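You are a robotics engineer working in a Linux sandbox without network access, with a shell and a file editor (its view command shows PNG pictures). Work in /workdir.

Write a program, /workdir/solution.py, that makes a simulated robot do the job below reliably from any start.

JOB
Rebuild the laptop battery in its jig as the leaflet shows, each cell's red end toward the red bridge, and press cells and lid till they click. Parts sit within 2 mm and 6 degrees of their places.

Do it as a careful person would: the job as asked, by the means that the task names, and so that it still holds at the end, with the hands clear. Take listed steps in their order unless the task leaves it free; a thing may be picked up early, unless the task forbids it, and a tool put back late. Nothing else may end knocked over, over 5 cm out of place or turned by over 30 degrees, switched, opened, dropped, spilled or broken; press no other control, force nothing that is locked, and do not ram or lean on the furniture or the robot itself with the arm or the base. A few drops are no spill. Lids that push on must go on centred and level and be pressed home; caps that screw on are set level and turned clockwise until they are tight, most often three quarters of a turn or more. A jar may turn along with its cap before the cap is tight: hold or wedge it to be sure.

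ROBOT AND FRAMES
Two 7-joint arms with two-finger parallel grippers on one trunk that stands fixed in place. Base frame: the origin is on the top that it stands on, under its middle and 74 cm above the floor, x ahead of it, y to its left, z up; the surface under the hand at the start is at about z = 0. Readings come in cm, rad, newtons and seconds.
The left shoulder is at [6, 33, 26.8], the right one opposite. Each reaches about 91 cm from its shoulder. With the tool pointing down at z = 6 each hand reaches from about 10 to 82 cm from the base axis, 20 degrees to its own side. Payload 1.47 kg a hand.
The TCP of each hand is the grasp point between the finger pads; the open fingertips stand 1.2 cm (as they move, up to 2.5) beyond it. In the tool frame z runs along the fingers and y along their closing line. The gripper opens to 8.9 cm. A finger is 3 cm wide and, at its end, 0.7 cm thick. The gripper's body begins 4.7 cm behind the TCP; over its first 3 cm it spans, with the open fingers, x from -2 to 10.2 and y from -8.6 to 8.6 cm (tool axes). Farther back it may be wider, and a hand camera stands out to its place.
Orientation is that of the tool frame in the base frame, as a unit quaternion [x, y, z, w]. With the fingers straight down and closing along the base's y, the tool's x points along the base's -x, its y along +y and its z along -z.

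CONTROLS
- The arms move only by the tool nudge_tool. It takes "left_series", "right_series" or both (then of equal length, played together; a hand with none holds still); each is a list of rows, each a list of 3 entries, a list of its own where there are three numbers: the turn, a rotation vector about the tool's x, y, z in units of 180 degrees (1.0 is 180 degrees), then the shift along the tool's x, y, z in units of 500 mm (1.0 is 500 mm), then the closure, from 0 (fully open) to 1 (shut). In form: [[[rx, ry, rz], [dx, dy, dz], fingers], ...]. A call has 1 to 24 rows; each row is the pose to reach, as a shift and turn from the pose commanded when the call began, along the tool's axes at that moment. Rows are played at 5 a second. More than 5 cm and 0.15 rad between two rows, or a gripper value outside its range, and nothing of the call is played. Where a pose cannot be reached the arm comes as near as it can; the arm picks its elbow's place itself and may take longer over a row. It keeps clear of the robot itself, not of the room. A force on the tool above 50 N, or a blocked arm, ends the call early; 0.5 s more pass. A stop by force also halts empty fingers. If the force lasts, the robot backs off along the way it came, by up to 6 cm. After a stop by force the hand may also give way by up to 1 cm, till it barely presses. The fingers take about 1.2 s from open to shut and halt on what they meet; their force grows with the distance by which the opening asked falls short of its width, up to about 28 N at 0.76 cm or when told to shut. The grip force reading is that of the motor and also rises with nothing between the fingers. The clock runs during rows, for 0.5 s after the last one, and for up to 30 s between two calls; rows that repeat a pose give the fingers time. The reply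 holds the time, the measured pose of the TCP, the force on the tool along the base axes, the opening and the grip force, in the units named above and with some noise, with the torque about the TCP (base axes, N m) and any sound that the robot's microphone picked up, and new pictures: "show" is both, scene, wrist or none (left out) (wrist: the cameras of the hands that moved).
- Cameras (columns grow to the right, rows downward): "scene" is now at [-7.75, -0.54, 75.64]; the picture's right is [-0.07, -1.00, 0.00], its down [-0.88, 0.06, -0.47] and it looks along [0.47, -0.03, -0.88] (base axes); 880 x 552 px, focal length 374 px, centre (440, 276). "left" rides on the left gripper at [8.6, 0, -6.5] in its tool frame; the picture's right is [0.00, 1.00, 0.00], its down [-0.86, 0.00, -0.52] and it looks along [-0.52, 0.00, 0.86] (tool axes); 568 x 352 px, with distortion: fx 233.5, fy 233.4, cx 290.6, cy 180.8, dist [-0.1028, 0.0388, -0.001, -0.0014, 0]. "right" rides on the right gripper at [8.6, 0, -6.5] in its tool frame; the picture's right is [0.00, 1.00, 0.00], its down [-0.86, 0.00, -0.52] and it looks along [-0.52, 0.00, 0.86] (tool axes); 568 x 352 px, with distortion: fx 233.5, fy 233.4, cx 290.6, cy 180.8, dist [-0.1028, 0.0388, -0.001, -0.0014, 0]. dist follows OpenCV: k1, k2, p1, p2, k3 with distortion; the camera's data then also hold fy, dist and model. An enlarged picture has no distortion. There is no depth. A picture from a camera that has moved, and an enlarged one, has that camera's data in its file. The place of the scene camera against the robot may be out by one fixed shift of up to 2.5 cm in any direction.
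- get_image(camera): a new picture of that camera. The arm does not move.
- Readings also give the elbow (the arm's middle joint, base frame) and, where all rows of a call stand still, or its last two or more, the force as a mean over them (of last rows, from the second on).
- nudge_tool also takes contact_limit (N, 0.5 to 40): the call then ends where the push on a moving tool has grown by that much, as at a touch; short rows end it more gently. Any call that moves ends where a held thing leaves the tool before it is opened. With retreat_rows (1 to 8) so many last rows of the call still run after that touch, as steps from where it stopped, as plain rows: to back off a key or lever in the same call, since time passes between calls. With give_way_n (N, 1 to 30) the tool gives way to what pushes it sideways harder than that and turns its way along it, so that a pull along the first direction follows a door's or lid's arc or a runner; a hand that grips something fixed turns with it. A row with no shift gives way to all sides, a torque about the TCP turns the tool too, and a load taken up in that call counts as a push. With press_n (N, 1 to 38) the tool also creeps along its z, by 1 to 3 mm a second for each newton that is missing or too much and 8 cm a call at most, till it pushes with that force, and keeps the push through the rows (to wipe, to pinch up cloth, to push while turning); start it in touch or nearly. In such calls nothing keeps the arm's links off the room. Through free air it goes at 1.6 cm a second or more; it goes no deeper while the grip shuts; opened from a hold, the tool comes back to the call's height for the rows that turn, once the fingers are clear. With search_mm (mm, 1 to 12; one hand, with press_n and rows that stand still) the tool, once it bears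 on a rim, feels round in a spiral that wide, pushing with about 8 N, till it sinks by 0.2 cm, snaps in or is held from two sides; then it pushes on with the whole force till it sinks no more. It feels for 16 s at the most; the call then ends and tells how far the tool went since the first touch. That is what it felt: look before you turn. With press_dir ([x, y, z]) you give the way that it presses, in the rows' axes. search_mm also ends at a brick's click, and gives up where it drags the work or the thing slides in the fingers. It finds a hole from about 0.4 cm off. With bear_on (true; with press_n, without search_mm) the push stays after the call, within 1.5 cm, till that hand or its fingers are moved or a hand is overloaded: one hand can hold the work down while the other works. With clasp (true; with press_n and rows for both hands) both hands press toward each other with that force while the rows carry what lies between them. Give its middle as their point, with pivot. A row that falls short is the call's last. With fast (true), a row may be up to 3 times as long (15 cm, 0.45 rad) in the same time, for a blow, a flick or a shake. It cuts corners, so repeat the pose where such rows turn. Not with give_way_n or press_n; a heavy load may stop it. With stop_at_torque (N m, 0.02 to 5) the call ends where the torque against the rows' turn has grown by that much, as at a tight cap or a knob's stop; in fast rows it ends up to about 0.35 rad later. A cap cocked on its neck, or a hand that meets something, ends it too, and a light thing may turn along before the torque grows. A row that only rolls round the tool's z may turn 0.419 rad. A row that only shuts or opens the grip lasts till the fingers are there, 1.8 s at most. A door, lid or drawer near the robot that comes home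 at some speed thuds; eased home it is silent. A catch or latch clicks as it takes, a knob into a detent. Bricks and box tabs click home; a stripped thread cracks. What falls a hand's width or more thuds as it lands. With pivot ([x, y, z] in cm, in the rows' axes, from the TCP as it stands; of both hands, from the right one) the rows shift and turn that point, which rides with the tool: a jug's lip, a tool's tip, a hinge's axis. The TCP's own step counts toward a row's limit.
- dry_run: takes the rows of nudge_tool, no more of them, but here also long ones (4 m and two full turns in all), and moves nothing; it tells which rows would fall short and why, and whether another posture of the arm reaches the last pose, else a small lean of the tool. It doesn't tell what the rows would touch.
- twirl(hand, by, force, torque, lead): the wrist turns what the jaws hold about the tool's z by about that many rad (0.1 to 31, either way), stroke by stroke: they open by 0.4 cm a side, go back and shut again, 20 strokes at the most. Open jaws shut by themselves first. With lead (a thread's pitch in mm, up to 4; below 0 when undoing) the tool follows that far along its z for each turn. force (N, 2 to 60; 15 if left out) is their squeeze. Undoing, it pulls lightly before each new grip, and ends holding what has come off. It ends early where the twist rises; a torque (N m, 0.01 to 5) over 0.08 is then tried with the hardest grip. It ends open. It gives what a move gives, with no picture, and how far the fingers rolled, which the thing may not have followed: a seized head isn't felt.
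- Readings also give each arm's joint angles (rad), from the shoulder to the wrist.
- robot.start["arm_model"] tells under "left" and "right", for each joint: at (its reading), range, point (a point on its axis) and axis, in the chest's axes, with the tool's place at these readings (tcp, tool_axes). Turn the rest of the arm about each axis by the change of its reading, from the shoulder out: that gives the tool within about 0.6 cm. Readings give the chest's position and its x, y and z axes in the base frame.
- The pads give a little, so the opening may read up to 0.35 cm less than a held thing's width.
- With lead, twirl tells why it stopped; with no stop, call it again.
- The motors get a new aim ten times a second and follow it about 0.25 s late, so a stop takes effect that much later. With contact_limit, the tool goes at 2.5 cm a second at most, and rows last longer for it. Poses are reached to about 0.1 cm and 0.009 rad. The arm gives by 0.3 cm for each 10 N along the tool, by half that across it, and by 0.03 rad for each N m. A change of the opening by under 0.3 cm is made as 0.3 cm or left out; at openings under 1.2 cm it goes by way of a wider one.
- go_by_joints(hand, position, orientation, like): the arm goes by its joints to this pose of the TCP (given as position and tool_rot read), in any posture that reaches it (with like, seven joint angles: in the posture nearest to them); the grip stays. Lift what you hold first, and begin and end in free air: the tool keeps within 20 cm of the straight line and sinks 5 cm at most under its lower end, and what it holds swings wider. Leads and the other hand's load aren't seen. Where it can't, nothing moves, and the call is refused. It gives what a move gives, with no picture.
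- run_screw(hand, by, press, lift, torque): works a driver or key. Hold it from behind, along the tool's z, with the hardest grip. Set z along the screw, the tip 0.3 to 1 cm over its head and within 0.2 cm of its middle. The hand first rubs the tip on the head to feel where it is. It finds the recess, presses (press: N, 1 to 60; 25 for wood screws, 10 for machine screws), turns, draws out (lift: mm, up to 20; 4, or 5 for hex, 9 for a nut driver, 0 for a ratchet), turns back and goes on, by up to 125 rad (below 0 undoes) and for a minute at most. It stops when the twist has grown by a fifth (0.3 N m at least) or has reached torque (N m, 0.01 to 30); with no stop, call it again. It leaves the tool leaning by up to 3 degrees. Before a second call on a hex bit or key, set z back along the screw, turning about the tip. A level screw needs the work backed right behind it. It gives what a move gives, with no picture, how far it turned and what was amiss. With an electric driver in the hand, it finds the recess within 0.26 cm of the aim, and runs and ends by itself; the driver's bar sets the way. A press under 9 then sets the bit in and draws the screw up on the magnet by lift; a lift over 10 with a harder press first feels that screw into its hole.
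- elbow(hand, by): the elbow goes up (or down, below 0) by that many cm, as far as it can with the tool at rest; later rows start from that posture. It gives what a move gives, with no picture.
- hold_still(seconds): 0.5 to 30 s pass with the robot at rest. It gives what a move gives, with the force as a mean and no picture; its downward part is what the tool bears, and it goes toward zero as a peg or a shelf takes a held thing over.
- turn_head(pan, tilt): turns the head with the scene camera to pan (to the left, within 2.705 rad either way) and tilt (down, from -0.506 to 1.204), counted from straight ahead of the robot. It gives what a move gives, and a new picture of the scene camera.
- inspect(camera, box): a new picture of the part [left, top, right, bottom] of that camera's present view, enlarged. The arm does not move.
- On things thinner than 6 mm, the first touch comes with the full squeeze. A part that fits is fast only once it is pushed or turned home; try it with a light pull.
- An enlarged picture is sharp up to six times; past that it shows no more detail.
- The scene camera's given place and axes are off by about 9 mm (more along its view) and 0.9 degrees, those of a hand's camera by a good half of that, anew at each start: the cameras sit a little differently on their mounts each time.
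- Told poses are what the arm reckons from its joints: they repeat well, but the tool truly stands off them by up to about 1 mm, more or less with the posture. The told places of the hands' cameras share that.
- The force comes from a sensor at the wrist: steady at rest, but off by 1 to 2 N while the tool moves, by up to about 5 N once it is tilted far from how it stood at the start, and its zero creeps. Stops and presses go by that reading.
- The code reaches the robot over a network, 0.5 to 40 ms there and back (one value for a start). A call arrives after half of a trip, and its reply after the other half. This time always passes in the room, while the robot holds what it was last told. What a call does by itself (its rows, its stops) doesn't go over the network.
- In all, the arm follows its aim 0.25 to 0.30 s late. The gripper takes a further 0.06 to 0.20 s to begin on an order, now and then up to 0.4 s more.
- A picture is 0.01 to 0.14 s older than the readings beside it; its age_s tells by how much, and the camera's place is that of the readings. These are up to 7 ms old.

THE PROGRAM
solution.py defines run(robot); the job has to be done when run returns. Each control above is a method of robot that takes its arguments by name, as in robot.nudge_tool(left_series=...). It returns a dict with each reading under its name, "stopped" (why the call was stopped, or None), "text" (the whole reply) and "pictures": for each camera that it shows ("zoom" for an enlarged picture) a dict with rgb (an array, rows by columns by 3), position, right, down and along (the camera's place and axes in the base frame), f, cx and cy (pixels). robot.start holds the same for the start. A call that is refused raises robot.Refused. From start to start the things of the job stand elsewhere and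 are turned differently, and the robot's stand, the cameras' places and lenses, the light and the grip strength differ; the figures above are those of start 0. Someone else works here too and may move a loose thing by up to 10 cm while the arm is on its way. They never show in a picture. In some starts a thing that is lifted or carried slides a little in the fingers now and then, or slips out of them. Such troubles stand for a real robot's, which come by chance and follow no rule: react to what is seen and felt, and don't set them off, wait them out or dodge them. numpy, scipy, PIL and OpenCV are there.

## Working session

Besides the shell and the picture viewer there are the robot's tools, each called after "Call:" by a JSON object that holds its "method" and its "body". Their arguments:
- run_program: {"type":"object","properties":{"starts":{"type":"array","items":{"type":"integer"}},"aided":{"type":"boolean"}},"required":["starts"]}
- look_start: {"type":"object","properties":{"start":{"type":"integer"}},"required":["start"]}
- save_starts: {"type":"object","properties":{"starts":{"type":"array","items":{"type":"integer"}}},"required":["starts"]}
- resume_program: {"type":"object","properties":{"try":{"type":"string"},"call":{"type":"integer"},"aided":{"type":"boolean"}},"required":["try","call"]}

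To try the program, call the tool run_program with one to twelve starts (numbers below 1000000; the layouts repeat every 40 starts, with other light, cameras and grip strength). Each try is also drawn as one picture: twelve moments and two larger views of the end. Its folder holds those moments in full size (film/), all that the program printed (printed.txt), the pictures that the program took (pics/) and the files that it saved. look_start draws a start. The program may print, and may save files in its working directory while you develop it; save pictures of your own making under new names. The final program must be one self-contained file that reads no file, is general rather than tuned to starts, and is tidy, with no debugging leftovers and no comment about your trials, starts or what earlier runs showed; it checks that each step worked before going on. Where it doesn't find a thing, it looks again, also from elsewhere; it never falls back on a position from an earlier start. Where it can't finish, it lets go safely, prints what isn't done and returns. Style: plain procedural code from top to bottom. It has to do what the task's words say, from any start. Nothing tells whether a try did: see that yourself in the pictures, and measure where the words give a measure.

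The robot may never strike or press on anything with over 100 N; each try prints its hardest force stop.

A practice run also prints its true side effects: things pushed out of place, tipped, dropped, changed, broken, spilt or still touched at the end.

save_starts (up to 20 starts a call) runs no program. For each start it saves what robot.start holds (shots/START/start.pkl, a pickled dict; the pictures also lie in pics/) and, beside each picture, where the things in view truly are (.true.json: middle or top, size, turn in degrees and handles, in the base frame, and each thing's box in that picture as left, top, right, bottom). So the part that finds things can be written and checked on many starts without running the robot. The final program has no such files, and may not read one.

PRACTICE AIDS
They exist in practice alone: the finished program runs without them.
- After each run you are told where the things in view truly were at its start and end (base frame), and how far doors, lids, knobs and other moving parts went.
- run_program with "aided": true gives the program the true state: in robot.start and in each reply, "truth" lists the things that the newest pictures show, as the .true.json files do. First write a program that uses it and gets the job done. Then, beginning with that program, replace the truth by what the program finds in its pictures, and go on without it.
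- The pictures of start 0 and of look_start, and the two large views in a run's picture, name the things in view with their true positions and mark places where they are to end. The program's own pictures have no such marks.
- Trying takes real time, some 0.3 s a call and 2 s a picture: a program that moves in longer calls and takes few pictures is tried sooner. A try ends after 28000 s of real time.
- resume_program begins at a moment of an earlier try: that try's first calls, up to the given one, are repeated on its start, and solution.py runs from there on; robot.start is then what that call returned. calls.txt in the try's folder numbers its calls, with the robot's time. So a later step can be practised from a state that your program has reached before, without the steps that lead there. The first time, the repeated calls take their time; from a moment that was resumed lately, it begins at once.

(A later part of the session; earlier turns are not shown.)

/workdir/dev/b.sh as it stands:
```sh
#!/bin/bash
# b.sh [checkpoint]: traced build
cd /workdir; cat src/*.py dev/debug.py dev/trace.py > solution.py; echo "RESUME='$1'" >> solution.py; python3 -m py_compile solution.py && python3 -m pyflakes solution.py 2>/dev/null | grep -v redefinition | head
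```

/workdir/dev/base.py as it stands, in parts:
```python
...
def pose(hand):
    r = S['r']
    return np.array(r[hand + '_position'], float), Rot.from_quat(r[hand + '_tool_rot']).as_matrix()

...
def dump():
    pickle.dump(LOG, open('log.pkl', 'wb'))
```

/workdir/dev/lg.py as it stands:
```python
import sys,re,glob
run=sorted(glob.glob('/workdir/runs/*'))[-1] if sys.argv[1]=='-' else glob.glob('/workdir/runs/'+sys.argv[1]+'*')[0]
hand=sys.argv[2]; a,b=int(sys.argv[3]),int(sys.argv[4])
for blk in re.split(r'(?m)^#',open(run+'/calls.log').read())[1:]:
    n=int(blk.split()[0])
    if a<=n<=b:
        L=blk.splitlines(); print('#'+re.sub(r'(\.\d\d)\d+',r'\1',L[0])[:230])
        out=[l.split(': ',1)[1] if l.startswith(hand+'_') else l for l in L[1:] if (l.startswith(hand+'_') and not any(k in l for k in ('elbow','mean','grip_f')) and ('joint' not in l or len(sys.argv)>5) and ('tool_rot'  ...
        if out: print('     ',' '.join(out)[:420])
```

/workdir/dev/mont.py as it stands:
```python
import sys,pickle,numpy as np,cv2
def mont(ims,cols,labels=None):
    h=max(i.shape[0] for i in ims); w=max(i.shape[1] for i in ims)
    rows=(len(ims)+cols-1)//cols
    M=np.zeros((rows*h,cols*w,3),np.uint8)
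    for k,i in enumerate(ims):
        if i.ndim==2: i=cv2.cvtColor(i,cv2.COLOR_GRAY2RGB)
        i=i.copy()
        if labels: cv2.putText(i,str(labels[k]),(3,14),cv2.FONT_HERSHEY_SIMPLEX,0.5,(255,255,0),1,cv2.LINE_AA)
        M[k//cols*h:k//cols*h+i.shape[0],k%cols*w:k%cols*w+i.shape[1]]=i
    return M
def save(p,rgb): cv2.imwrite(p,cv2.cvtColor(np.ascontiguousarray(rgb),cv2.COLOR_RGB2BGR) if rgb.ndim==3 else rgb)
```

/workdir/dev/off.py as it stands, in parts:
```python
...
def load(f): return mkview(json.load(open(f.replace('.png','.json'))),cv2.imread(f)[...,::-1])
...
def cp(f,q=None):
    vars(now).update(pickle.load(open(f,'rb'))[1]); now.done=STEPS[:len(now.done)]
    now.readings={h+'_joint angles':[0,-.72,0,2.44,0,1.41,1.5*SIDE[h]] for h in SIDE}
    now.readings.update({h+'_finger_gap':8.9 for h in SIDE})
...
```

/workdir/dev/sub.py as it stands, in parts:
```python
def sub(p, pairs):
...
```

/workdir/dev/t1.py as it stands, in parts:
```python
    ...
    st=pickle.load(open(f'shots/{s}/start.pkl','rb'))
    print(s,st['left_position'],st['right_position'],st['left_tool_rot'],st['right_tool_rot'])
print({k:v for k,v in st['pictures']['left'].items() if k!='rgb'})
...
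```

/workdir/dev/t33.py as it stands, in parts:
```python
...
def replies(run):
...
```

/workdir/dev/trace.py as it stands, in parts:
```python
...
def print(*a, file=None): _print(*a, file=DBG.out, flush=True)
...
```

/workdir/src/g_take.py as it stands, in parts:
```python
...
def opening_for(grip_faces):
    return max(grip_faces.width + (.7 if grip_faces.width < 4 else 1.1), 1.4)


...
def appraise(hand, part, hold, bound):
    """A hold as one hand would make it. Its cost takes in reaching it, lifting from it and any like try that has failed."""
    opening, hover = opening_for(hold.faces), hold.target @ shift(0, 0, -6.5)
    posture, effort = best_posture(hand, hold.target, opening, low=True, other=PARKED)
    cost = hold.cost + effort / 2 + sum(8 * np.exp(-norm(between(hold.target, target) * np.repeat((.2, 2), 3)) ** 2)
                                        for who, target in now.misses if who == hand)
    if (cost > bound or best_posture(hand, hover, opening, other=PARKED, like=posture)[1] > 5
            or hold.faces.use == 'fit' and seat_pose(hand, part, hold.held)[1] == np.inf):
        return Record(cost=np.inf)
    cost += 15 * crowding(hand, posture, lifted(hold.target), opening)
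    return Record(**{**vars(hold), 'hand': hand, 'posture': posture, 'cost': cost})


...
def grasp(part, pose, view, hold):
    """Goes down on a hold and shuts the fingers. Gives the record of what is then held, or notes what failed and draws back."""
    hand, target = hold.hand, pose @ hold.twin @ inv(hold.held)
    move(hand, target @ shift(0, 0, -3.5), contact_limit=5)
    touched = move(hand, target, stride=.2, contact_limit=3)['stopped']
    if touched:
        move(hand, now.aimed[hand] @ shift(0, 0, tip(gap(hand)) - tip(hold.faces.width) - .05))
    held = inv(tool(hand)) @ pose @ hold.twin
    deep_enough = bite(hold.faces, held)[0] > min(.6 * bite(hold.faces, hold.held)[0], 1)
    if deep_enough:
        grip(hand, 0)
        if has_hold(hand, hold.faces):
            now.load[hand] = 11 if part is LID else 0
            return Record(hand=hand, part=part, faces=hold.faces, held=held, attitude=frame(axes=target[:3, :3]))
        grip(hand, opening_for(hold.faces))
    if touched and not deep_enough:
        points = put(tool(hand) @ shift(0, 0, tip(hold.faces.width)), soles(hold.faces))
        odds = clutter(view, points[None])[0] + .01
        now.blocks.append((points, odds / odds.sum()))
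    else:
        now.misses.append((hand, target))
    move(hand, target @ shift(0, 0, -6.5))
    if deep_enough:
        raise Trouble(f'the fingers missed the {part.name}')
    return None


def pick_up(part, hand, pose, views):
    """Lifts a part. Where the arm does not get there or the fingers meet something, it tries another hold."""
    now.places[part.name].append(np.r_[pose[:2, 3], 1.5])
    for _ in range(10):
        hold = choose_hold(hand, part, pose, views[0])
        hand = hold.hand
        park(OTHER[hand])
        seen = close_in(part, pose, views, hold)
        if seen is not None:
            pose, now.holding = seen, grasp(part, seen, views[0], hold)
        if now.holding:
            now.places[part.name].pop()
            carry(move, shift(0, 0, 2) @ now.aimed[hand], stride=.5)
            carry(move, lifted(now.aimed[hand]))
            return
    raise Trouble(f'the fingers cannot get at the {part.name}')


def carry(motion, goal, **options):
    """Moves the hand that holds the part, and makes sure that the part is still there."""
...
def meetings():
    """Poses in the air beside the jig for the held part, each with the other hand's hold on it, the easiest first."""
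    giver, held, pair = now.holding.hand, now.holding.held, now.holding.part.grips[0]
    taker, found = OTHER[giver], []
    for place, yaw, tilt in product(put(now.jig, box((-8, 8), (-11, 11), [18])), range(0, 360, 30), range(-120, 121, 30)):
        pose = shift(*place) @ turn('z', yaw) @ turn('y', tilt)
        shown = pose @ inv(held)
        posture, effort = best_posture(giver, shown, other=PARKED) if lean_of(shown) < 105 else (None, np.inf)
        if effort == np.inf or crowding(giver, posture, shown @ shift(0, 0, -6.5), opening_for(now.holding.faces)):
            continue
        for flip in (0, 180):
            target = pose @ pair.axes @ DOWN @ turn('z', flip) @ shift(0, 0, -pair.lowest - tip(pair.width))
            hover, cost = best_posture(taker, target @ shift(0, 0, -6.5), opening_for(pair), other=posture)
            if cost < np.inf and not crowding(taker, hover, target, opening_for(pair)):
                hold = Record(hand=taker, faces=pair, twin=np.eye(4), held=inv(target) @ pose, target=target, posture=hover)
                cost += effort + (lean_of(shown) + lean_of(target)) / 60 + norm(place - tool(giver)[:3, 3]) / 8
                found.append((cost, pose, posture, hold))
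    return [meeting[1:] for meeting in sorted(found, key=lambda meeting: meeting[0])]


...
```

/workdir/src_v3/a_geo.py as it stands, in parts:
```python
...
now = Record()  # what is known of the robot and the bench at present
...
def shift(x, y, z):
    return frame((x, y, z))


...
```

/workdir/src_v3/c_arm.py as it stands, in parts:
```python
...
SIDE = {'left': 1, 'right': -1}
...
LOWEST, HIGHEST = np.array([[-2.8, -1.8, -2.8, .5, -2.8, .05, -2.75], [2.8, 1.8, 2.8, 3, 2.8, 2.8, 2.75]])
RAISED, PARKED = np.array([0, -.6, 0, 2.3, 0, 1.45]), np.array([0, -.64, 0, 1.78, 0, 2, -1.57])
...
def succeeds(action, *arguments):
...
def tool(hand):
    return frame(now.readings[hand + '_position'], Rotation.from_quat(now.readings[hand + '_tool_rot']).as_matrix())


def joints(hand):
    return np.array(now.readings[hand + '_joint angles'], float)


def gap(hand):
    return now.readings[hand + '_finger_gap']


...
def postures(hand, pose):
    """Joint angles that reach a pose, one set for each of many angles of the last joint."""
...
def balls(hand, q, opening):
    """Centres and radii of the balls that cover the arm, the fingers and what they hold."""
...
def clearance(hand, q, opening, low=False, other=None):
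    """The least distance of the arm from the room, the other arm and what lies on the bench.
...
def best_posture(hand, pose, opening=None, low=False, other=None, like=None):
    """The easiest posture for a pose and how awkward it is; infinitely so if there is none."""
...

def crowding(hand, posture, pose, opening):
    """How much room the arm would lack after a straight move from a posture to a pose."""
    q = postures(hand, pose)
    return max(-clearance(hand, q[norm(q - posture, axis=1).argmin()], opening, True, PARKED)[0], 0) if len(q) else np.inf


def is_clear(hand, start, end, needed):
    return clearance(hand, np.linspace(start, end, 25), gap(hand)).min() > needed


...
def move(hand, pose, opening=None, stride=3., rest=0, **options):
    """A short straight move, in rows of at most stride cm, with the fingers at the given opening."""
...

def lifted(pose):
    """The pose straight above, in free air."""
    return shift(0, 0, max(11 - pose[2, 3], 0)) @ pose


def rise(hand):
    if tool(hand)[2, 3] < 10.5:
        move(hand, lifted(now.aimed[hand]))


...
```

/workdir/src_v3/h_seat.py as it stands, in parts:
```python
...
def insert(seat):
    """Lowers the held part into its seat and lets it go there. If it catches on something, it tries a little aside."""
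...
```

View /workdir/view/a.png

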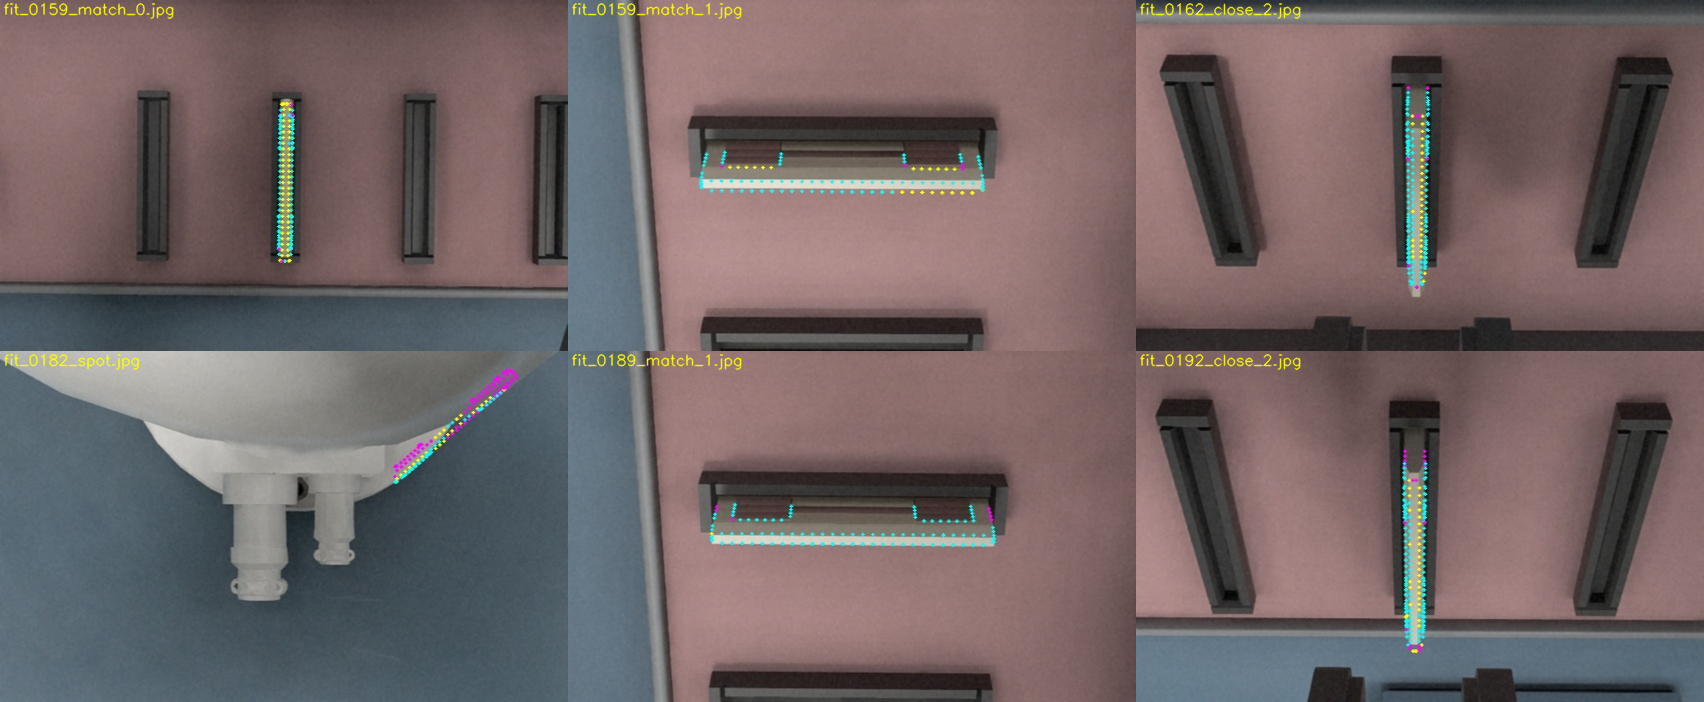

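```bash
cd /workdir && cat > /tmp/t.py <<'EOF'
import glob,re,numpy as np
def vec(l,k=0): return np.array(re.findall(r'\[([^\]]*)\]',l)[k].replace(',',' ').split(),float)
R={}
for f in sorted(glob.glob('runs/01[789]*/trace.txt')+glob.glob('runs/02[14]*/trace.txt')):
    st=None
    for l in open(f):
        if ' match ' in l: st=dict(name=l.split('match ')[1].split(' [')[0],m=vec(l),f=f[5:-10]+l.split()[0])
        elif ' refine ' in l and st: st['r']=vec(l)
        elif 'held moved' in l and st and 'r' in st:
            if 'bridge' in st['name'] and abs(st['m'][4])<5: R.setdefault(st['name'],[]).append((st['m'][2],st['r'][2],vec(l)[2],st['f']))
            st=None
for k,v in R.items():
    a=np.array([x[:3] for x in v]); z=a[:,0]+a[:,1]
    print(k,len(a),'z after refine',np.percentile(z,[0,5,25,50,75,95,100]).round(2),'held dz',np.percentile(a[:,2],[0,5,25,50,75,95,100]).round(2),'z-dz',np.percentile(z-a[:,2],[0,5,25,50,75,95,100]).round(2),'corr',np.corrcoef(z,a[:,2])[0,1].round(2))
    print([ (round(x[0],2),x[1],x[2],x[3]) for x in v if abs(x[0]+x[1]-1.55)>.17])
EOF
python3 /tmp/t.py | sed 's/np.float64//g'
```

```text
red bridge 48 z after refine [1.45 1.52 1.56 1.59 1.61 1.65 1.66] held dz [-0.15 -0.08 -0.04 -0.02  0.02  0.07  0.22] z-dz [1.38 1.53 1.58 1.6  1.62 1.67 1.69] corr 0.43
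[]
blue bridge 49 z after refine [1.33 1.46 1.55 1.6  1.62 1.66 1.67] held dz [-0.26 -0.2  -0.08 -0.05 -0.02  0.11  0.32] z-dz [1.29 1.5  1.59 1.65 1.67 1.71 1.72] corr 0.64
[((1.3), (0.03), (-0.26), '021_start63#105')]
white bridge 98 z after refine [1.31 1.53 1.57 1.61 1.64 1.7  1.79] held dz [-0.17 -0.11 -0.06 -0.02  0.03  0.13  0.43] z-dz [1.2  1.45 1.6  1.62 1.66 1.7  1.76] corr 0.35
[((1.55), (0.24), (0.12), '024_start64#189'), ((1.3), (0.01), (0.01), '024_start68#155'), ((1.74), (-0.01), (0.13), '024_start99#128')]
```

```bash
cd /workdir && dev/b.sh /workdir/runs/024_start107/cp_1_62.pkl
```

```text
(no output)
```

Call:
{"method": "resume_program", "body": {"try": "024_start107", "call": 62}}

```text
start 107: the program ran to its end; ended at 941 s after 539 calls; force stops 0; side effects: none; picture: runs/026_start107/film.png
truly, at the start (base frame, cm): protection board middle [43.5, -33.9, 1.6], turned 9.0 degrees; blue contact bridge middle [25.0, -32.0, 1.6], turned 0.0 degrees; white contact bridge middle [29.8, -32.0, 1.6], turned 0.0 degrees; white contact bridge middle [34.6, -32.0, 1.6], turned 0.0 degrees; red contact bridge middle [39.4, -32.0, 1.6], turned 0.0 degrees; round cell middle [12.5, 25.8, 0.9], turned 88.0 degrees; round cell middle [28.5, 10.0, 1.7], turned -146.0 degrees; round cell middle [31.6, 22.1, 1.5], turned 16.0 degrees; round cell middle [34.1, 14.3, 2.5], turned -84.0 degrees; round cell middle [40.6, 24.1, 2.5], turned -84.0 degrees; round cell middle [49.1, 20.4, 0.9], turned 12.0 degrees; battery lid middle [35.8, -41.7, 1.5], turned 0.0 degrees; battery leaflet middle [62.9, -9.3, 13.3], turned -90.0 degrees; pack parts tray middle [35.8, -37.2, 0.8], turned -90.0 degrees; cell tray middle [33.6,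 18.8, 1.0], turned -84.0 degrees; battery shell middle [30.8, -10.2, 2.0], turned -90.0 degrees
truly, at the end (base frame, cm): protection board middle [30.9, -21.1, 2.6], turned -90.0 degrees; round cell middle [29.1, -1.8, 2.6], turned -90.0 degrees; round cell middle [32.6, -15.8, 2.6], turned -90.0 degrees; round cell middle [32.6, -1.8, 2.6], turned -90.0 degrees; round cell middle [29.1, -8.8, 2.6], turned -90.0 degrees; battery lid middle [30.9, -10.2, 3.0], turned -90.0 degrees
done 12 calls 600 79:the right arm was stopped (right hand): the held thing left the tool; the commanded pose is now the measured one; 79:the red bridge slipped out; 109:the right arm was stopped (right hand): the held thing left the tool; the commanded pose is now the measured one; 109:the red bridge slipped out; 163:the blue bridge slipped out
```

```bash
cd /workdir && awk '{n=substr($1,2)+0} n>=62 && n<=230' runs/026_start107/trace.txt | grep -v "  jig" | cut -c1-150; grep -c -E "leant|out of reach|blocked" runs/026*/calls.log
```

```text
#62 t=88 STEP 1 red bridge
#68 t=98 spot red bridge [0.99]
#70 t=102 match red bridge [ 39.38 -31.98   1.55  -0.56   0.     0.  ] 0.85
#70 t=102 hold right cost 2.6 fit width 0.4 lean 0 bite [2.77 0.75] held [  0.    -0.     2.31 -90.     0.   180.  ]
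#73 t=107 refine [ 0.02  0.01 -0.02  0.08 -0.03  0.24] [0.81, 0.98]
#76 t=115 grasp True gap 0.4 [-0.02 -0.    0.04  0.08  0.14  0.16]
#79 t=119 STOP go_by_joints stopped (right hand): the held thing left the tool; the commanded pose is now the measured one
#79 t=119 TROUBLE the right arm was stopped (right hand): the held thing left the tool; the commanded pose is now the measured one
#79 t=119 TROUBLE the red bridge slipped out
#79 t=119 put down
#79 t=119   let go at [ 13.08   3.86   9.38 145.98  -0.04  -0.2 ]
#83 t=124 check jig [ 30.8  -10.17   0.02 -90.     0.02   0.03]
#89 t=134   seated [0. 0. 0. 0. 0. 0.] [0.11, 0.13, 0.0, 0.13] out
#94 t=145 spot red bridge [0.96]
#96 t=146 spot red bridge [0.9]
#98 t=151 match red bridge [ 35.79 -26.84   1.02 100.22 -74.55 -60.31] 0.94
#98 t=151 hold right cost 13.3 free width 1.8 lean 8 bite [2.91 1.04] held [   0.      0.      1.92 -180.     75.     90.  ]
#101 t=155 refine [-0.03 -0.02  0.01 -0.    0.   -0.02] [0.9, 1.0]
#105 t=163 grasp True gap 1.88 [-0.57  0.15 -0.02 -0.13  0.16 -0.  ]
#107 t=166 put down
#109 t=168 STOP go_by_joints stopped (right hand): the held thing left the tool; the commanded pose is now the measured one
#109 t=168 TROUBLE the right arm was stopped (right hand): the held thing left the tool; the commanded pose is now the measured one
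#109 t=168 TROUBLE the red bridge slipped out
#109 t=168   let go at [  7.04   9.     9.09 174.84 -74.99 -61.21]
#113 t=173 spot red bridge [0.91]
#115 t=175 spot red bridge [0.98]
#117 t=178 match red bridge [ 40.93 -20.67   0.42  -1.4   83.84 178.93] 0.95
#117 t=178 hold right cost 6.8 pass width 5.3 lean 9 bite [1.43 0.48] held [  0.55   0.     2.16   0.   -75.     0.  ]
#120 t=182 refine [ 0.11 -0.    0.02  0.02 -0.01  0.03] [0.85, 0.72]
#123 t=189 grasp True gap 5.32 [ 0.    0.01 -0.06  0.05  0.1  -0.11]
#125 t=192 hand over
#131 t=201 refine [ 0.02 -0.04 -0.08 -0.    0.01 -0.33] [0.55, 0.56]
#134 t=209 grasp True gap 0.44 [-0.   -0.03 -0.02 -0.06 -0.01 -0.12]
#134 t=209   let go at [   8.01   10.96   18.06 -150.01   30.01   -0.04]
#144 t=225   held moved [-0.05 -0.01 -0.14  0.    0.33  0.21] [0.82]
#146 t=229   let go at [  9.17   0.01   2.86 179.91   0.25   0.28]
#150 t=231   seated [ 0.03  0.02 -0.03 -0.4   0.8   0.38] [0.86, 0.85, 0.61, 0.85] home
#150 t=231 do_step cpu 8.7
#150 t=231 STEP 2 blue bridge
#154 t=239 spot blue bridge [0.95]
#156 t=240 match blue bridge [ 24.91 -32.02   1.55   0.05   0.    -0.  ] 0.91
#156 t=240 hold left cost 3.6 fit width 0.4 lean 0 bite [2.77 0.75] held [  0.    -0.     2.31 -90.     0.   180.  ]
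#159 t=246 refine [ 0.07  0.01 -0.18  0.04  0.03 -0.04] [0.83, 0.63]
#162 t=253 grasp True gap 0.4 [-0.04 -0.05  0.01  0.04  0.03  0.  ]
#163 t=255 TROUBLE the blue bridge slipped out
#163 t=255 put down
#163 t=255   let go at [21.88 -5.86  3.51 90.16  0.06 -0.07]
#169 t=263 check jig [ 30.87 -10.2   -0.09 -90.15   0.11   0.04]
#173 t=269 spot blue bridge [0.93]
#175 t=270 match blue bridge [ 25.   -31.95   1.55   0.04   0.     0.  ] 0.94
#175 t=270 hold left cost 3.8 fit width 0.4 lean 0 bite [2.77 0.75] held [  0.    -0.     2.31 -90.     0.   180.  ]
#178 t=276 refine [ 0.    0.    0.03  0.    0.01 -0.02] [0.89, 0.97]
#181 t=284 grasp True gap 0.4 [-0.04 -0.03  0.02  0.   -0.15 -0.14]
#190 t=298   held moved [ 0.05 -0.02 -0.06 -0.24 -0.27 -0.47] [0.91]
#192 t=303   let go at [-11.83   0.     2.8  179.97   0.28   0.3 ]
#196 t=305   seated [ 0.03  0.01  0.   -0.25  0.54 -0.19] [0.88, 0.89, 0.89, 0.89] home
#196 t=305 STEP 3 white bridge
#200 t=312 spot white bridge [0.95, 0.75]
#202 t=316 match white bridge [ 34.67 -31.95   1.69  -0.02  -0.41  -0.42] 0.89
#202 t=316 hold right cost 3.3 fit width 0.4 lean 1 bite [2.77 0.75] held [ -0.     0.     2.31  90.     0.   180.  ]
#205 t=321 refine [-0.07 -0.01 -0.13  0.01 -0.02 -0.02] [0.82, 0.93]
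#208 t=329 grasp True gap 0.4 [-0.01 -0.03 -0.07 -0.17  0.14 -0.04]
#217 t=343   held moved [ 0.07 -0.02 -0.09 -0.09  0.55  0.24] [0.65, 0.65, 0.65, 0.65, 0.65, 0.65, 0.37, 0.53, 0.65, 0.65, 0.38, 0.65, 0.65, 0.47, 0.3
#219 t=348   let go at [   2.09    0.03    2.72 -179.93   -0.1     0.14]
#223 t=350   seated [-0.02  0.03  0.   -0.19  0.03  0.12] [0.7, 0.48, 0.54, 0.48] home
#223 t=350 STEP 4 white bridge
#229 t=362 spot white bridge [0.78, 0.0]
2
```

```bash
cd /workdir && awk '/^#/{n=$1" "$2} /leant|out of reach|blocked/{print n, $0}' runs/026*/calls.log | cut -c1-330; for d in runs/024*; do awk -v d=$d '/^#/{n=$1" "$2} /leant|out of reach|blocked/{print d, n, $0}' $d/calls.log | cut -c1-300; done;  awk '{n=substr($1,2)+0} n>=223 && n<=420' runs/026_start107/trace.txt | grep -v "  jig" | cut -c1-150
```

```text
#408 nudge_tool the left forearm leant on something, up to 49 N
#408 nudge_tool stopped in row 3 (left hand): the arm was blocked (forearm on something outside); the commanded pose is now the measured one
#223 t=350   seated [-0.02  0.03  0.   -0.19  0.03  0.12] [0.7, 0.48, 0.54, 0.48] home
#223 t=350 STEP 4 white bridge
#229 t=362 spot white bridge [0.78, 0.0]
#231 t=366 match white bridge [ 29.72 -31.97   1.55  -0.18   0.     0.  ] 0.9
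#231 t=366 hold right cost 4.8 fit width 0.4 lean 15 bite [2.31 0.72] held [   0.     -0.      2.73   90.      0.   -165.  ]
#234 t=370 refine [ 0.06  0.01  0.1   0.03 -0.02  0.05] [0.77, 0.99]
#237 t=378 grasp True gap 0.4 [ 0.06 -0.02  0.02 -0.01 -0.16  0.05]
#245 t=391   held moved [ 0.13 -0.08  0.07 -0.08  1.72 -0.05] [0.71]
#247 t=395   let go at [-4.9   0.04  2.53 -0.1   0.13  0.1 ]
#251 t=397   seated [ 0.01  0.04  0.   -0.13  0.44 -0.15] [0.74, 0.6, 0.63, 0.6] home
#251 t=397 STEP 5 cell
#257 t=405 spot cell [0.98, 0.9]
#259 t=409 match cell [ 34.08  14.28   2.38 -83.91   0.21   0.  ] 0.99
#259 t=409 hold left cost 3.3 fit width 1.8 lean 0 bite [2.7 0.6] held [ -0.    0.    1.9   0.    0.  180. ]
#262 t=414 refine [ 0.    0.01  0.02  0.   -0.02  0.07] [0.98, 0.98]
#265 t=421 grasp True gap 1.8 [-0.06 -0.03 -0.08  0.15 -0.14 -0.17]
#273 t=435   held moved [ 0.06 -0.04 -0.1   0.   -0.35 -0.15] [0.85]
#275 t=440   let go at [ 5.65  1.87  3.17 -0.03  0.09 -0.26]
#279 t=442   seated [-0.    0.05 -0.03  0.    0.58 -0.3 ] [0.72, 0.73, 0.75, 0.39] pressed
#279 t=442   press
#284 t=450 heard: snap 15
#288 t=452   seated [ 0.02  0.01  0.    0.    0.73 -0.46] [0.79, 0.78, 0.78, 0.42] home
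#288 t=452 STEP 6 cell
#293 t=462 spot cell [0.98]
#295 t=465 match cell [  28.4    10.02    1.64 -145.94   -4.22   -0.08] 0.95
#295 t=465 hold left cost 4.9 fit width 1.8 lean 4 bite [2.7 0.6] held [ -1.65  -0.     1.9    0.     0.   180.  ]
#298 t=470 refine [ 0.01  0.01  0.01  0.01 -0.03  0.07] [0.96, 0.98]
#302 t=478 grasp False gap 2.48 
#302 t=478 hold left cost 6.6 free width 1.8 lean 11 bite [1.6  0.81] held [  2.82   0.     1.29   0.    15.   180.  ]
#304 t=480 refine [-0.02  0.01  0.05  0.   -0.08 -0.05] [0.95, 0.98]
#308 t=488 grasp True gap 1.8 [-0.07 -0.06 -0.27 -0.26  0.02 -0.25]
#310 t=491 put down
#314 t=500   let go at [-4.48 11.13  1.11  3.71 -4.26 -0.2 ]
#321 t=508 spot cell [0.97]
#323 t=510 match cell [ 42.    -5.75   0.87 -86.42   0.13   0.  ] 0.98
#323 t=510 hold right cost 3.3 fit width 1.8 lean 0 bite [2.7 0.6] held [  0.    0.    1.9 180.    0.  180. ]
#326 t=515 refine [-0.   -0.   -0.    0.    0.02  0.  ] [0.83, 0.83]
#329 t=522 grasp True gap 1.8 [ 0.    0.01  0.02  0.08  0.07 -0.07]
#338 t=535   held moved [ 0.09 -0.01  0.08  0.   -0.43 -0.22] [0.82]
#340 t=540   let go at [-1.44  1.84  3.06  0.3  -0.09  0.17]
#344 t=542   seated [-0.    0.02 -0.02  0.   -0.33  0.37] [0.66, 0.67, 0.68, 0.39] pressed
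#344 t=542   press
#347 t=548 heard: snap 
#352 t=551   seated [ 0.01  0.03 -0.01  0.   -0.17  0.21] [0.72, 0.76, 0.75, 0.4] home
#352 t=551 STEP 7 cell
#357 t=557 spot cell [0.98, 0.92, 0.76]
#359 t=561 match cell [ 40.66  24.07   2.46 -83.9    0.3    0.  ] 0.99
#359 t=561 hold left cost 3.4 fit width 1.8 lean 0 bite [2.7 0.6] held [ -0.    0.    1.9   0.    0.  180. ]
#362 t=566 refine [ 0.01 -0.02 -0.04  0.    0.01  0.03] [0.99, 0.99]
#365 t=574 grasp True gap 1.8 [ 0.01 -0.01 -0.04 -0.09  0.07 -0.03]
#374 t=587   held moved [ 0.06 -0.04 -0.05 -0.    0.45  0.06] [0.83]
#376 t=592   let go at [-8.35  1.83  3.18 -0.02 -0.17  0.03]
#380 t=594   seated [ 0.04 -0.05 -0.   -0.    0.09  0.08] [0.91, 0.91, 0.91, 0.36] pressed
#380 t=594   press
#384 t=601 heard: snap 8
#388 t=602   seated [ 0.03  0.01 -0.01  0.    0.64 -0.18] [0.85, 0.84, 0.84, 0.35] home
#388 t=602 STEP 8 cell
#391 go_by_joints REFUSED it found no way there; nothing moved [ 0.586 -0.347  0.358  2.592  0.12   1.108  1.042] [ 0.331 -0.772  0.637  2.842  0.26  
#396 t=617 spot cell [0.98]
#400 t=625 match cell [12.53 25.91  0.83 88.14 -0.47 -0.  ] 0.94
#400 t=625 hold left cost 11.5 free width 1.8 lean 30 bite [1.3  0.78] held [ -1.49   0.     3.3  180.   -30.   180.  ]
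#403 t=629 refine [-0.   -0.01  0.03 -0.    0.11  0.01] [0.93, 0.94]
#406 t=637 grasp True gap 1.8 [-0.02  0.04 -0.03  0.16  0.15  0.04]
#408 t=640 STOP nudge_tool stopped in row 3 (left hand): the arm was blocked (forearm on something outside); the commanded pose is now the measured on
#408 t=640 put down
#413 t=647   let go at [  -8.49  -13.06    3.9  -122.03   -0.13    0.46]
#420 t=656 spot cell [0.98]
```

```bash
cd /workdir && python3 dev/lg.py 026_start107 left 401 413 j | cut -c1-330; cat dev/t33.py | head -20; grep -n "room" runs/024_start107/trace.txt
```

```text
#401 nudge_tool {'left_series': array([0.   , 0.   , 0.   , 0.   , 0.   , 0.   , 0.71])}
      [16.35, 19.79, 12.25] [0.854, -0.491, -0.151, -0.086] [0.0, -0.5, -0.2] [0.1, -0.03, -0.01] 2.48 [0.251, -0.831, 0.723, 2.875, 0.407, 1.342, -0.515]
#402 go_by_joints {'hand': 'left', 'position': [12.32, 19.66, 8.52], 'like': [0.45, -0.68, 0.98, 2.88, 0.35, 1.24, -0.64], 'orientation': [-0.67, 0.69, 0.18, 0.18]}
      [12.31, 19.65, 8.5] [-0.67, 0.694, 0.182, 0.19] [0.3, -0.3, -0.2] [0.08, 0.01, 0.01] 2.48 [0.445, -0.7, 1.002, 2.887, 0.372, 1.248, -0.66]
#403 inspect {'camera': 'left', 'box': [217, 130, 360, 219]}
#404 nudge_tool {'left_series': array([-0.   ,  0.00, -0.   , -0.02, -0.00,  2.97,  0.71]), 'contact_limit': 5}
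      [12.39, 21.23, 6.03] [-0.671, 0.693, 0.182, 0.19] [0.3, -0.3, -0.2] [0.09, 0.01, 0.02] 2.48 [0.445, -0.656, 1.038, 2.958, 0.401, 1.143, -0.654]
#405 nudge_tool {'left_series': array([ 0.   , -0.   , -0.   ,  0.   ,  0.   ,  3.5  ,  0.71]), 'contact_limit': 3}
      [12.47, 22.98, 2.97] [-0.671, 0.693, 0.182, 0.19] [-0.2, -0.4, -0.3] [0.11, -0.04, -0.02] 2.48 [0.672, -0.398, 0.735, 3.046, 0.136, 0.922, -0.417]
#406 nudge_tool {'left_series': array([0., 0., 0., 0., 0., 0., 1.])}
      [12.47, 22.98, 2.97] [-0.671, 0.693, 0.182, 0.189] [0.3, -0.4, -0.2] [0.1, -0.01, 0.0] 1.8 [0.672, -0.398, 0.735, 3.046, 0.136, 0.922, -0.417]
#407 nudge_tool {'left_series': array([ 0.   , -0.   , -0.   , -1.01, -0.   , -1.72,  1.   ])}
      [12.39, 22.97, 4.96] [-0.671, 0.693, 0.182, 0.189] [0.1, -0.3, -0.9] [0.09, -0.01, 0.0] 1.8 [0.73, -0.518, 0.688, 3.037, 0.175, 1.042, -0.464]
#408 nudge_tool {'left_series': array([ 0.   , -0.   , -0.   , -3.05, -0.   , -5.22 ,  1.   ])}
      [12.33, 21.78, 9.88] [-0.668, 0.696, 0.182, 0.189] [0.1, -0.5, -1.0] [0.13, 0.0, 0.01] 1.8 [0.773, -0.675, 0.614, 2.95, 0.164, 1.283, -0.518] the left forearm leant on something, up to 49 N hardest press of base, trunk or arm so far: 49 N stops so far: 1 stopped in row 3 (left hand): the arm was blocked (forearm on somethi
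#409 nudge_tool {'left_series': array([ 0.   , -0.   , -0.   , -0.56, -0.   , -0.96,  1.   ])}
      [12.29, 21.74, 11.03] [-0.668, 0.696, 0.182, 0.189] [0.1, -0.5, -1.1] [0.13, -0.01, 0.0] 1.8 [0.782, -0.712, 0.595, 2.932, 0.157, 1.333, -0.529] hardest press of base, trunk or arm so far: 49 N stops so far: 1
#410 inspect {'camera': 'scene', 'box': [0, 58, 743, 525]}
#411 go_by_joints {'hand': 'left', 'position': [12.68, 7.84, 13.94], 'like': [0.77, -0.21, 0.44, 2.50, 0.16, 1.30, -0.04], 'orientation': [0.81, -0.53, -0.20, -0.10]}
      [12.66, 7.8, 13.97] [0.815, -0.531, -0.209, -0.1] [0.2, -0.5, -0.9] [0.1, 0.0, 0.01] 1.8 [0.764, -0.216, 0.456, 2.498, 0.175, 1.311, -0.052] hardest press of base, trunk or arm so far: 49 N stops so far: 1
#412 go_by_joints {'hand': 'left', 'position': [20.32, -3.28, 10.98], 'like': [0.76, 0.27, 0.30, 2.06, 0.18, 1.28, 0.43], 'orientation': [0.92, -0.26, -0.25, -0.07]}
      [20.38, -3.3, 11.0] [0.928, -0.265, -0.252, -0.07] [0.3, -0.9, -0.8] [0.15, 0.01, -0.02] 1.8 [0.777, 0.271, 0.293, 2.068, 0.187, 1.281, 0.426] hardest press of base, trunk or arm so far: 49 N stops so far: 1
#413 nudge_tool {'left_series': array([ 0.   , -0.   ,  0.   ,  3.26,  0.   ,  5.57 ,  1.   ]), 'contact_limit': 4}
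      [20.27, -3.3, 6.01] [0.928, -0.266, -0.252, -0.07] [0.3, -0.8, -0.9] [0.12, 0.01, -0.02] 1.8 [0.785, 0.368, 0.29, 2.101, 0.169, 1.155, 0.417] hardest press of base, trunk or arm so far: 49 N stops so far: 1 stopped in row 3 (left hand): the force on the tool changed by as much as was asked; the commanded pose now lies on t
exec(open('/workdir/dev/off.py').read())
import re
def replies(run):
    out={};k=None
    for l in open(f'/workdir/runs/{run}/calls.log'):
        m=re.match(r'#(\d+) (\w+)',l)
        if m: k=int(m.group(1)); out[k]={'ctl':m.group(2),'line':l}; continue
        m=re.match(r'([a-z_ ]+): (\[.*\]|[-\d.]+)$',l.strip())
        if m:
            try: out[k][m.group(1)]=np.array(eval(m.group(2)))
            except: pass
        elif 'stopped' in l: out[k]['stop']=l.strip()
    return out
if __name__=='__main__':
  for run,ns in (('021_start61',range(391,412)),('021_start68',range(456,467))):
    R=replies(run); cp(sorted(glob.glob(f'/workdir/runs/{run}/cp_0_*'))[0])
    for n in ns:
        r=R[n]
        if 'right_position' not in r: continue
        now.readings.update(r); q=joints('right'); C,rad=balls('right',q,gap('right')); C=C[0]
1:#1 t=0 room [ 49.    73.27  51.39 -34.57  13.43]
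4:#33 t=40 room [ 49.    74.3   53.09 -30.97  11.63]
```

```bash
cd /workdir && cat > /tmp/t.py <<'EOF'
exec(open('/workdir/dev/t33.py').read().split("if __name__")[0])
R=replies('026_start107'); cp('/workdir/runs/024_start107/cp_1_62.pkl')
for n in range(401,411):
    r=R[n]
    if 'left_position' not in r: continue
    now.readings.update(r); q=joints('left'); C,rad=balls('left',q,gap('left')); C=C[0]
    d=now.wall+.3-C[:,1]-rad; k=np.argsort(d)[:3]
    print(n,q,r.get('left_elbow'),[(int(i),round(d[i],1),C[i].round().tolist()) for i in k],clearance('left',q[None],gap('left'),True).round(1))
T=tool('left'); now.readings.update(R[406])
for z in (0,2,4,6,8):
    Q=postures('left',shift(0,0,z)@tool('left')); c=clearance('left',Q,1.8,True,PARKED); print(z,len(Q),(c>0).sum(),Q[c.argmax()],c.max().round(1), Q[c>0].min(0),Q[c>0].max(0))
EOF
python3 /tmp/t.py | sed 's/np.float64//g'
```

```text
401 [ 0.251 -0.831  0.723  2.875  0.407  1.342 -0.515] [-13.2   34.41  49.5 ] [(8, (3.7), [-8.0, 40.0, 54.0]), (6, (6.8), [-10.0, 37.0, 42.0]), (5, (8.4), [-5.0, 36.0, 38.0])] [3.4]
402 [ 0.445 -0.7    1.002  2.887  0.372  1.248 -0.66 ] [-11.01  36.21  51.01] [(6, (4.7), [-7.0, 39.0, 44.0]), (8, (5.3), [-4.0, 38.0, 56.0]), (5, (6.9), [-3.0, 37.0, 39.0])] [0.1]
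404 [ 0.445 -0.656  1.038  2.958  0.401  1.143 -0.654] [-10.21  35.7   51.58] [(6, (5.0), [-6.0, 39.0, 44.0]), (8, (6.2), [-3.0, 37.0, 56.0]), (5, (7.1), [-3.0, 37.0, 39.0])] [1.7]
405 [ 0.672 -0.398  0.735  3.046  0.136  0.922 -0.417] [-2.28 35.09 55.3 ] [(6, (5.5), [-1.0, 38.0, 47.0]), (8, (6.6), [6.0, 37.0, 58.0]), (5, (7.4), [1.0, 37.0, 42.0])] [0.2]
406 [ 0.672 -0.398  0.735  3.046  0.136  0.922 -0.417] [-2.28 35.09 55.3 ] [(6, (5.5), [-1.0, 38.0, 47.0]), (8, (6.6), [6.0, 37.0, 58.0]), (5, (7.4), [1.0, 37.0, 42.0])] [0.2]
407 [ 0.73  -0.518  0.688  3.037  0.175  1.042 -0.464] [-4.4  37.8  54.31] [(6, (3.5), [-2.0, 40.0, 46.0]), (8, (3.7), [3.0, 40.0, 57.0]), (5, (6.0), [0.0, 38.0, 41.0])] [1.9]
408 [ 0.773 -0.675  0.614  2.95   0.164  1.283 -0.518] [-6.79 41.3  52.32] [(8, (-0.3), [1.0, 44.0, 55.0]), (6, (1.2), [-4.0, 43.0, 44.0]), (7, (3.1), [-9.0, 41.0, 52.0])] [-0.6]
409 [ 0.782 -0.712  0.595  2.932  0.157  1.333 -0.529] [-7.31 42.1  51.8 ] [(8, (-1.2), [0.0, 45.0, 55.0]), (6, (0.7), [-4.0, 43.0, 43.0]), (7, (2.3), [-9.0, 42.0, 51.0])] [-1.5]
0 51 7 [ 0.198 -1.035  1.501  2.975  0.888  1.295 -1.01 ] 0.3 [ 0.186 -1.148  1.408  2.964  0.749  1.156 -1.07 ] [ 0.236 -0.846  1.54   2.997  0.954  1.382 -0.89 ]
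2 59 8 [ 0.309 -0.913  1.289  2.993  0.684  1.252 -0.89 ] 1.6 [ 0.226 -1.189  1.259  2.963  0.65   1.226 -1.07 ] [ 0.326 -0.874  1.433  2.998  0.872  1.451 -0.86 ]
4 78 16 [ 0.452 -0.835  1.052  2.998  0.487  1.256 -0.77 ] 1.9 [-2.782 -1.222 -2.09   2.955  0.487  1.256 -1.07 ] [ 0.452  0.97   1.331  2.998  0.786  1.509 -0.77 ]
6 126 17 [ 0.47  -0.92   0.992  2.976  0.457  1.358 -0.8  ] 1.8 [-2.791 -1.246 -2.027  2.94   0.304  1.292 -1.07 ] [ 0.622  1.087  1.235  2.989  0.701  1.561 -0.65 ]
8 130 11 [ 0.419 -1.051  0.999  2.942  0.474  1.481 -0.89 ] 1.5 [-2.794 -1.261 -2.064  2.919  0.395  1.434 -1.07 ] [ 0.5    1.151  1.144  2.951  0.618  1.607 -0.8  ]
```

```bash
cd /workdir && cat > /tmp/t.py <<'EOF'
exec(open('/workdir/dev/t33.py').read().split("if __name__")[0])
import os
D=[]
for d in sorted(glob.glob('/workdir/runs/02[14]_*')+glob.glob('/workdir/runs/01[89]_*')+glob.glob('/workdir/runs/026_*')):
    run=os.path.basename(d); c=sorted(glob.glob(d+'/cp_[12]_*'))
    if not c: continue
    R=replies(run); cp(c[0]); last=None; near=[]
    for n,r in R.items():
        if 'left_position' not in r: continue
        now.readings.update(r); q=joints('left'); C,rad=balls('left',q,gap('left')); w=(now.wall+.3-C[0,:,1]-rad)
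        if w.min()<2 and r['ctl']=='nudge_tool' and 'left_series' in r['line']: near.append((n,round(w.min(),1),int(w.argmin())))
        for h in SIDE:
            if last is not None and r['ctl']=='nudge_tool' and h+'_series' in r['line'] and norm(r[h+'_position']-last[h+'_position'])>1.5:
                D.append((h,last[h+'_joint angles'],r[h+'_joint angles'],tool(h),run,n))
        last=r
    if near: print(run,near)
pickle.dump(D,open('/tmp/D.pkl','wb')); print(len(D))
EOF
python3 /tmp/t.py | sed 's/np.float64//g'; cat > /tmp/t2.py <<'EOF'
exec(open('/workdir/dev/off.py').read())
D=pickle.load(open('/tmp/D.pkl','rb'))[::3]
LOWEST[:]=[-3.05,-2.02,-3.05,-.05,-3.05,-1.66,-3.05]; HIGHEST[:]=[3.05,2.06,3.05,3.16,3.05,3.1,3.05]
S=[]
for h,q0,q1,T,run,n in D:
    Q=postures(h,T)
    if not len(Q): continue
    Q=Q[norm(Q-q0,axis=1)<2]
    if not len(Q) or norm(Q-q1,axis=1).min()>.1: continue
    S.append((Q,q0,q1,run,n))
print(len(S))
def err(w,k): return np.array([norm(Q[(Q**2@w+k*((Q-q0)**2).sum(1)).argmin()]-q1) for Q,q0,q1,*_ in S])
for w in ((0,0,0,0,0,0,0),(.3,0,1,0,1,0,0),(0,0,1,0,0,0,0),(0,0,1,0,1,0,0),(1,0,1,0,1,0,0),(1,1,1,0,1,0,0),(.3,1,1,0,0,0,0),(0,1,1,0,0,0,0)):
    for k in (.01,.3,1,3):
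        e=err(np.array(w,float),k); print(w,k,np.percentile(e,[50,90,99,100]).round(2),end=' | ')
    print()
EOF
python3 /tmp/t2.py
```

```text
018_start13 [(228, (1.4), 8)]
018_start53 [(316, (2.0), 8), (331, (0.9), 8)]
021_start64 [(195, (1.6), 8), (215, (1.5), 8), (222, (1.2), 8), (224, (1.2), 8), (257, (1.8), 8)]
021_start66 [(227, (1.4), 8)]
021_start69 [(223, (-2.4), 8)]
026_start107 [(408, (-0.3), 8), (409, (-1.2), 8)]
5724
1533
(0, 0, 0, 0, 0, 0, 0) 0.01 [0.03 0.08 0.13 0.59] | (0, 0, 0, 0, 0, 0, 0) 0.3 [0.03 0.08 0.13 0.59] | (0, 0, 0, 0, 0, 0, 0) 1 [0.03 0.08 0.13 0.59] | (0, 0, 0, 0, 0, 0, 0) 3 [0.03 0.08 0.13 0.59] | 
(0.3, 0, 1, 0, 1, 0, 0) 0.01 [0.11 0.65 1.66 2.29] | (0.3, 0, 1, 0, 1, 0, 0) 0.3 [0.08 0.45 1.21 2.29] | (0.3, 0, 1, 0, 1, 0, 0) 1 [0.06 0.29 0.69 2.22] | (0.3, 0, 1, 0, 1, 0, 0) 3 [0.04 0.14 0.29 0.49] | 
(0, 0, 1, 0, 0, 0, 0) 0.01 [0.28 0.82 1.68 2.29] | (0, 0, 1, 0, 0, 0, 0) 0.3 [0.17 0.49 1.08 2.29] | (0, 0, 1, 0, 0, 0, 0) 1 [0.08 0.25 0.49 1.74] | (0, 0, 1, 0, 0, 0, 0) 3 [0.05 0.12 0.23 0.51] | 
(0, 0, 1, 0, 1, 0, 0) 0.01 [0.28 0.81 1.68 2.29] | (0, 0, 1, 0, 1, 0, 0) 0.3 [0.18 0.56 1.24 2.29] | (0, 0, 1, 0, 1, 0, 0) 1 [0.09 0.31 0.66 2.22] | (0, 0, 1, 0, 1, 0, 0) 3 [0.06 0.16 0.29 0.49] | 
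(1, 0, 1, 0, 1, 0, 0) 0.01 [0.24 0.74 1.62 2.29] | (1, 0, 1, 0, 1, 0, 0) 0.3 [0.18 0.57 1.28 2.22] | (1, 0, 1, 0, 1, 0, 0) 1 [0.11 0.38 0.77 2.18] | (1, 0, 1, 0, 1, 0, 0) 3 [0.06 0.19 0.36 0.72] | 
(1, 1, 1, 0, 1, 0, 0) 0.01 [0.23 0.74 1.62 2.29] | (1, 1, 1, 0, 1, 0, 0) 0.3 [0.18 0.58 1.3  2.22] | (1, 1, 1, 0, 1, 0, 0) 1 [0.11 0.39 0.8  2.18] | (1, 1, 1, 0, 1, 0, 0) 3 [0.06 0.2  0.38 0.72] | 
(0.3, 1, 1, 0, 0, 0, 0) 0.01 [0.11 0.65 1.62 2.29] | (0.3, 1, 1, 0, 0, 0, 0) 0.3 [0.08 0.44 1.13 2.29] | (0.3, 1, 1, 0, 0, 0, 0) 1 [0.06 0.26 0.58 1.78] | (0.3, 1, 1, 0, 0, 0, 0) 3 [0.04 0.13 0.27 0.49] | 
(0, 1, 1, 0, 0, 0, 0) 0.01 [0.28 0.82 1.68 2.29] | (0, 1, 1, 0, 0, 0, 0) 0.3 [0.17 0.53 1.12 2.29] | (0, 1, 1, 0, 0, 0, 0) 1 [0.09 0.29 0.55 1.78] | (0, 1, 1, 0, 0, 0, 0) 3 [0.05 0.14 0.27 0.44] | 
```

```bash
cd /workdir && cat > /tmp/e.py <<'EOF'
import sys; sys.path.insert(0,'dev')
from sub import sub
sub('src/c_arm.py',[
(("def crowding(","def is_clear"),'''def room_after(hand, posture, pose, opening):
    """The arm's clearance after a straight move from a posture to a pose."""
    q = postures(hand, pose)
    return clearance(hand, q[norm(q - posture, axis=1).argmin()], opening, True, PARKED)[0] if len(q) else -np.inf


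'''),
("def lifted(pose):",'''def withdraw(hand, pose):
    """A short move out into free air: straight, or by the joints if the elbow would come too near something."""
    if room_after(hand, joints(hand), pose, gap(hand)) < 1:
        posture, cost = best_posture(hand, pose, low=True, other=PARKED, like=joints(hand))
        if cost < 5 and succeeds(go, hand, posture):
            return
    move(hand, pose)


def lifted(pose):'''),
("        move(hand, lifted(now.aimed[hand]))","        withdraw(hand, lifted(now.aimed[hand]))"),
])
sub('src/g_take.py',[
("cost += 15 * crowding(hand, posture, lifted(hold.target), opening)","cost += 15 * max(-room_after(hand, posture, lifted(hold.target), opening), 0)"),
("or crowding(giver, posture, shown @ shift(0, 0, -6.5), opening_for(now.holding.faces)):","or room_after(giver, posture, shown @ shift(0, 0, -6.5), opening_for(now.holding.faces)) < 0:"),
("and not crowding(taker, hover, target, opening_for(pair)):","and room_after(taker, hover, target, opening_for(pair)) > 0:"),
("    move(hand, target @ shift(0, 0, -6.5))\n","    withdraw(hand, target @ shift(0, 0, -6.5))\n"),
("carry(move, lifted(now.aimed[hand]))","carry(withdraw, lifted(now.aimed[hand]))"),
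])
EOF
python3 /tmp/e.py; grep -n crowding src/*.py; ls runs/026_start107/cp_*; dev/b.sh /workdir/runs/026_start107/cp_8_388.pkl
```

```text
runs/026_start107/cp_10_486.pkl
runs/026_start107/cp_11_553.pkl
runs/026_start107/cp_1_62.pkl
runs/026_start107/cp_2_150.pkl
runs/026_start107/cp_3_196.pkl
runs/026_start107/cp_4_223.pkl
runs/026_start107/cp_5_251.pkl
runs/026_start107/cp_6_288.pkl
runs/026_start107/cp_7_352.pkl
runs/026_start107/cp_8_388.pkl
runs/026_start107/cp_9_451.pkl
```

Call:
{"method": "resume_program", "body": {"try": "026_start107", "call": 388}}

```text
start 107: the program ran to its end; ended at 915 s after 207 calls; force stops 0; side effects: none; picture: runs/027_start107/film.png
truly, at the start (base frame, cm): protection board middle [43.5, -33.9, 1.6], turned 9.0 degrees; blue contact bridge middle [25.0, -32.0, 1.6], turned 0.0 degrees; white contact bridge middle [29.8, -32.0, 1.6], turned 0.0 degrees; white contact bridge middle [34.6, -32.0, 1.6], turned 0.0 degrees; red contact bridge middle [39.4, -32.0, 1.6], turned 0.0 degrees; round cell middle [12.5, 25.8, 0.9], turned 88.0 degrees; round cell middle [28.5, 10.0, 1.7], turned -146.0 degrees; round cell middle [31.6, 22.1, 1.5], turned 16.0 degrees; round cell middle [34.1, 14.3, 2.5], turned -84.0 degrees; round cell middle [40.6, 24.1, 2.5], turned -84.0 degrees; round cell middle [49.1, 20.4, 0.9], turned 12.0 degrees; battery lid middle [35.8, -41.7, 1.5], turned 0.0 degrees; battery leaflet middle [62.9, -9.3, 13.3], turned -90.0 degrees; pack parts tray middle [35.8, -37.2, 0.8], turned -90.0 degrees; cell tray middle [33.6, 18.8, 1.0], turned -84.0 degrees; battery shell middle [30.8, -10.2, 2.0], turned -90.0 degrees
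truly, at the end (base frame, cm): protection board middle [30.8, -20.4, 2.6], turned -90.0 degrees; blue contact bridge middle [30.9, 2.0, 3.5], turned 90.0 degrees; white contact bridge middle [30.9, -4.6, 2.9], turned -90.0 degrees; white contact bridge middle [30.9, -11.6, 2.8], turned 89.0 degrees; red contact bridge middle [30.8, -18.6, 2.6], turned 89.0 degrees; round cell middle [19.3, -2.5, 0.9], turned -63.0 degrees; round cell middle [32.6, -8.1, 2.8], turned -90.0 degrees; round cell middle [31.6, 22.1, 1.5], turned 16.0 degrees; round cell middle [32.6, -15.1, 2.7], turned -90.0 degrees; round cell middle [39.6, 14.3, 1.5], turned -84.0 degrees; round cell middle [49.1, 20.4, 0.9], turned 12.0 degrees; battery lid middle [35.8, -41.7, 1.5], turned 0.0 degrees
done 8 calls 594 475:the cell does not go in; 492:the jig is not where it was; 501:the jig is not where it was; 510:the jig is not where it was; 519:the jig is not where it was; 528:the jig is not where it was; 537:the jig is not where it was; 546:the jig is not where it was; 574:the jig is not where it was; 590:the jig is not where it was
```

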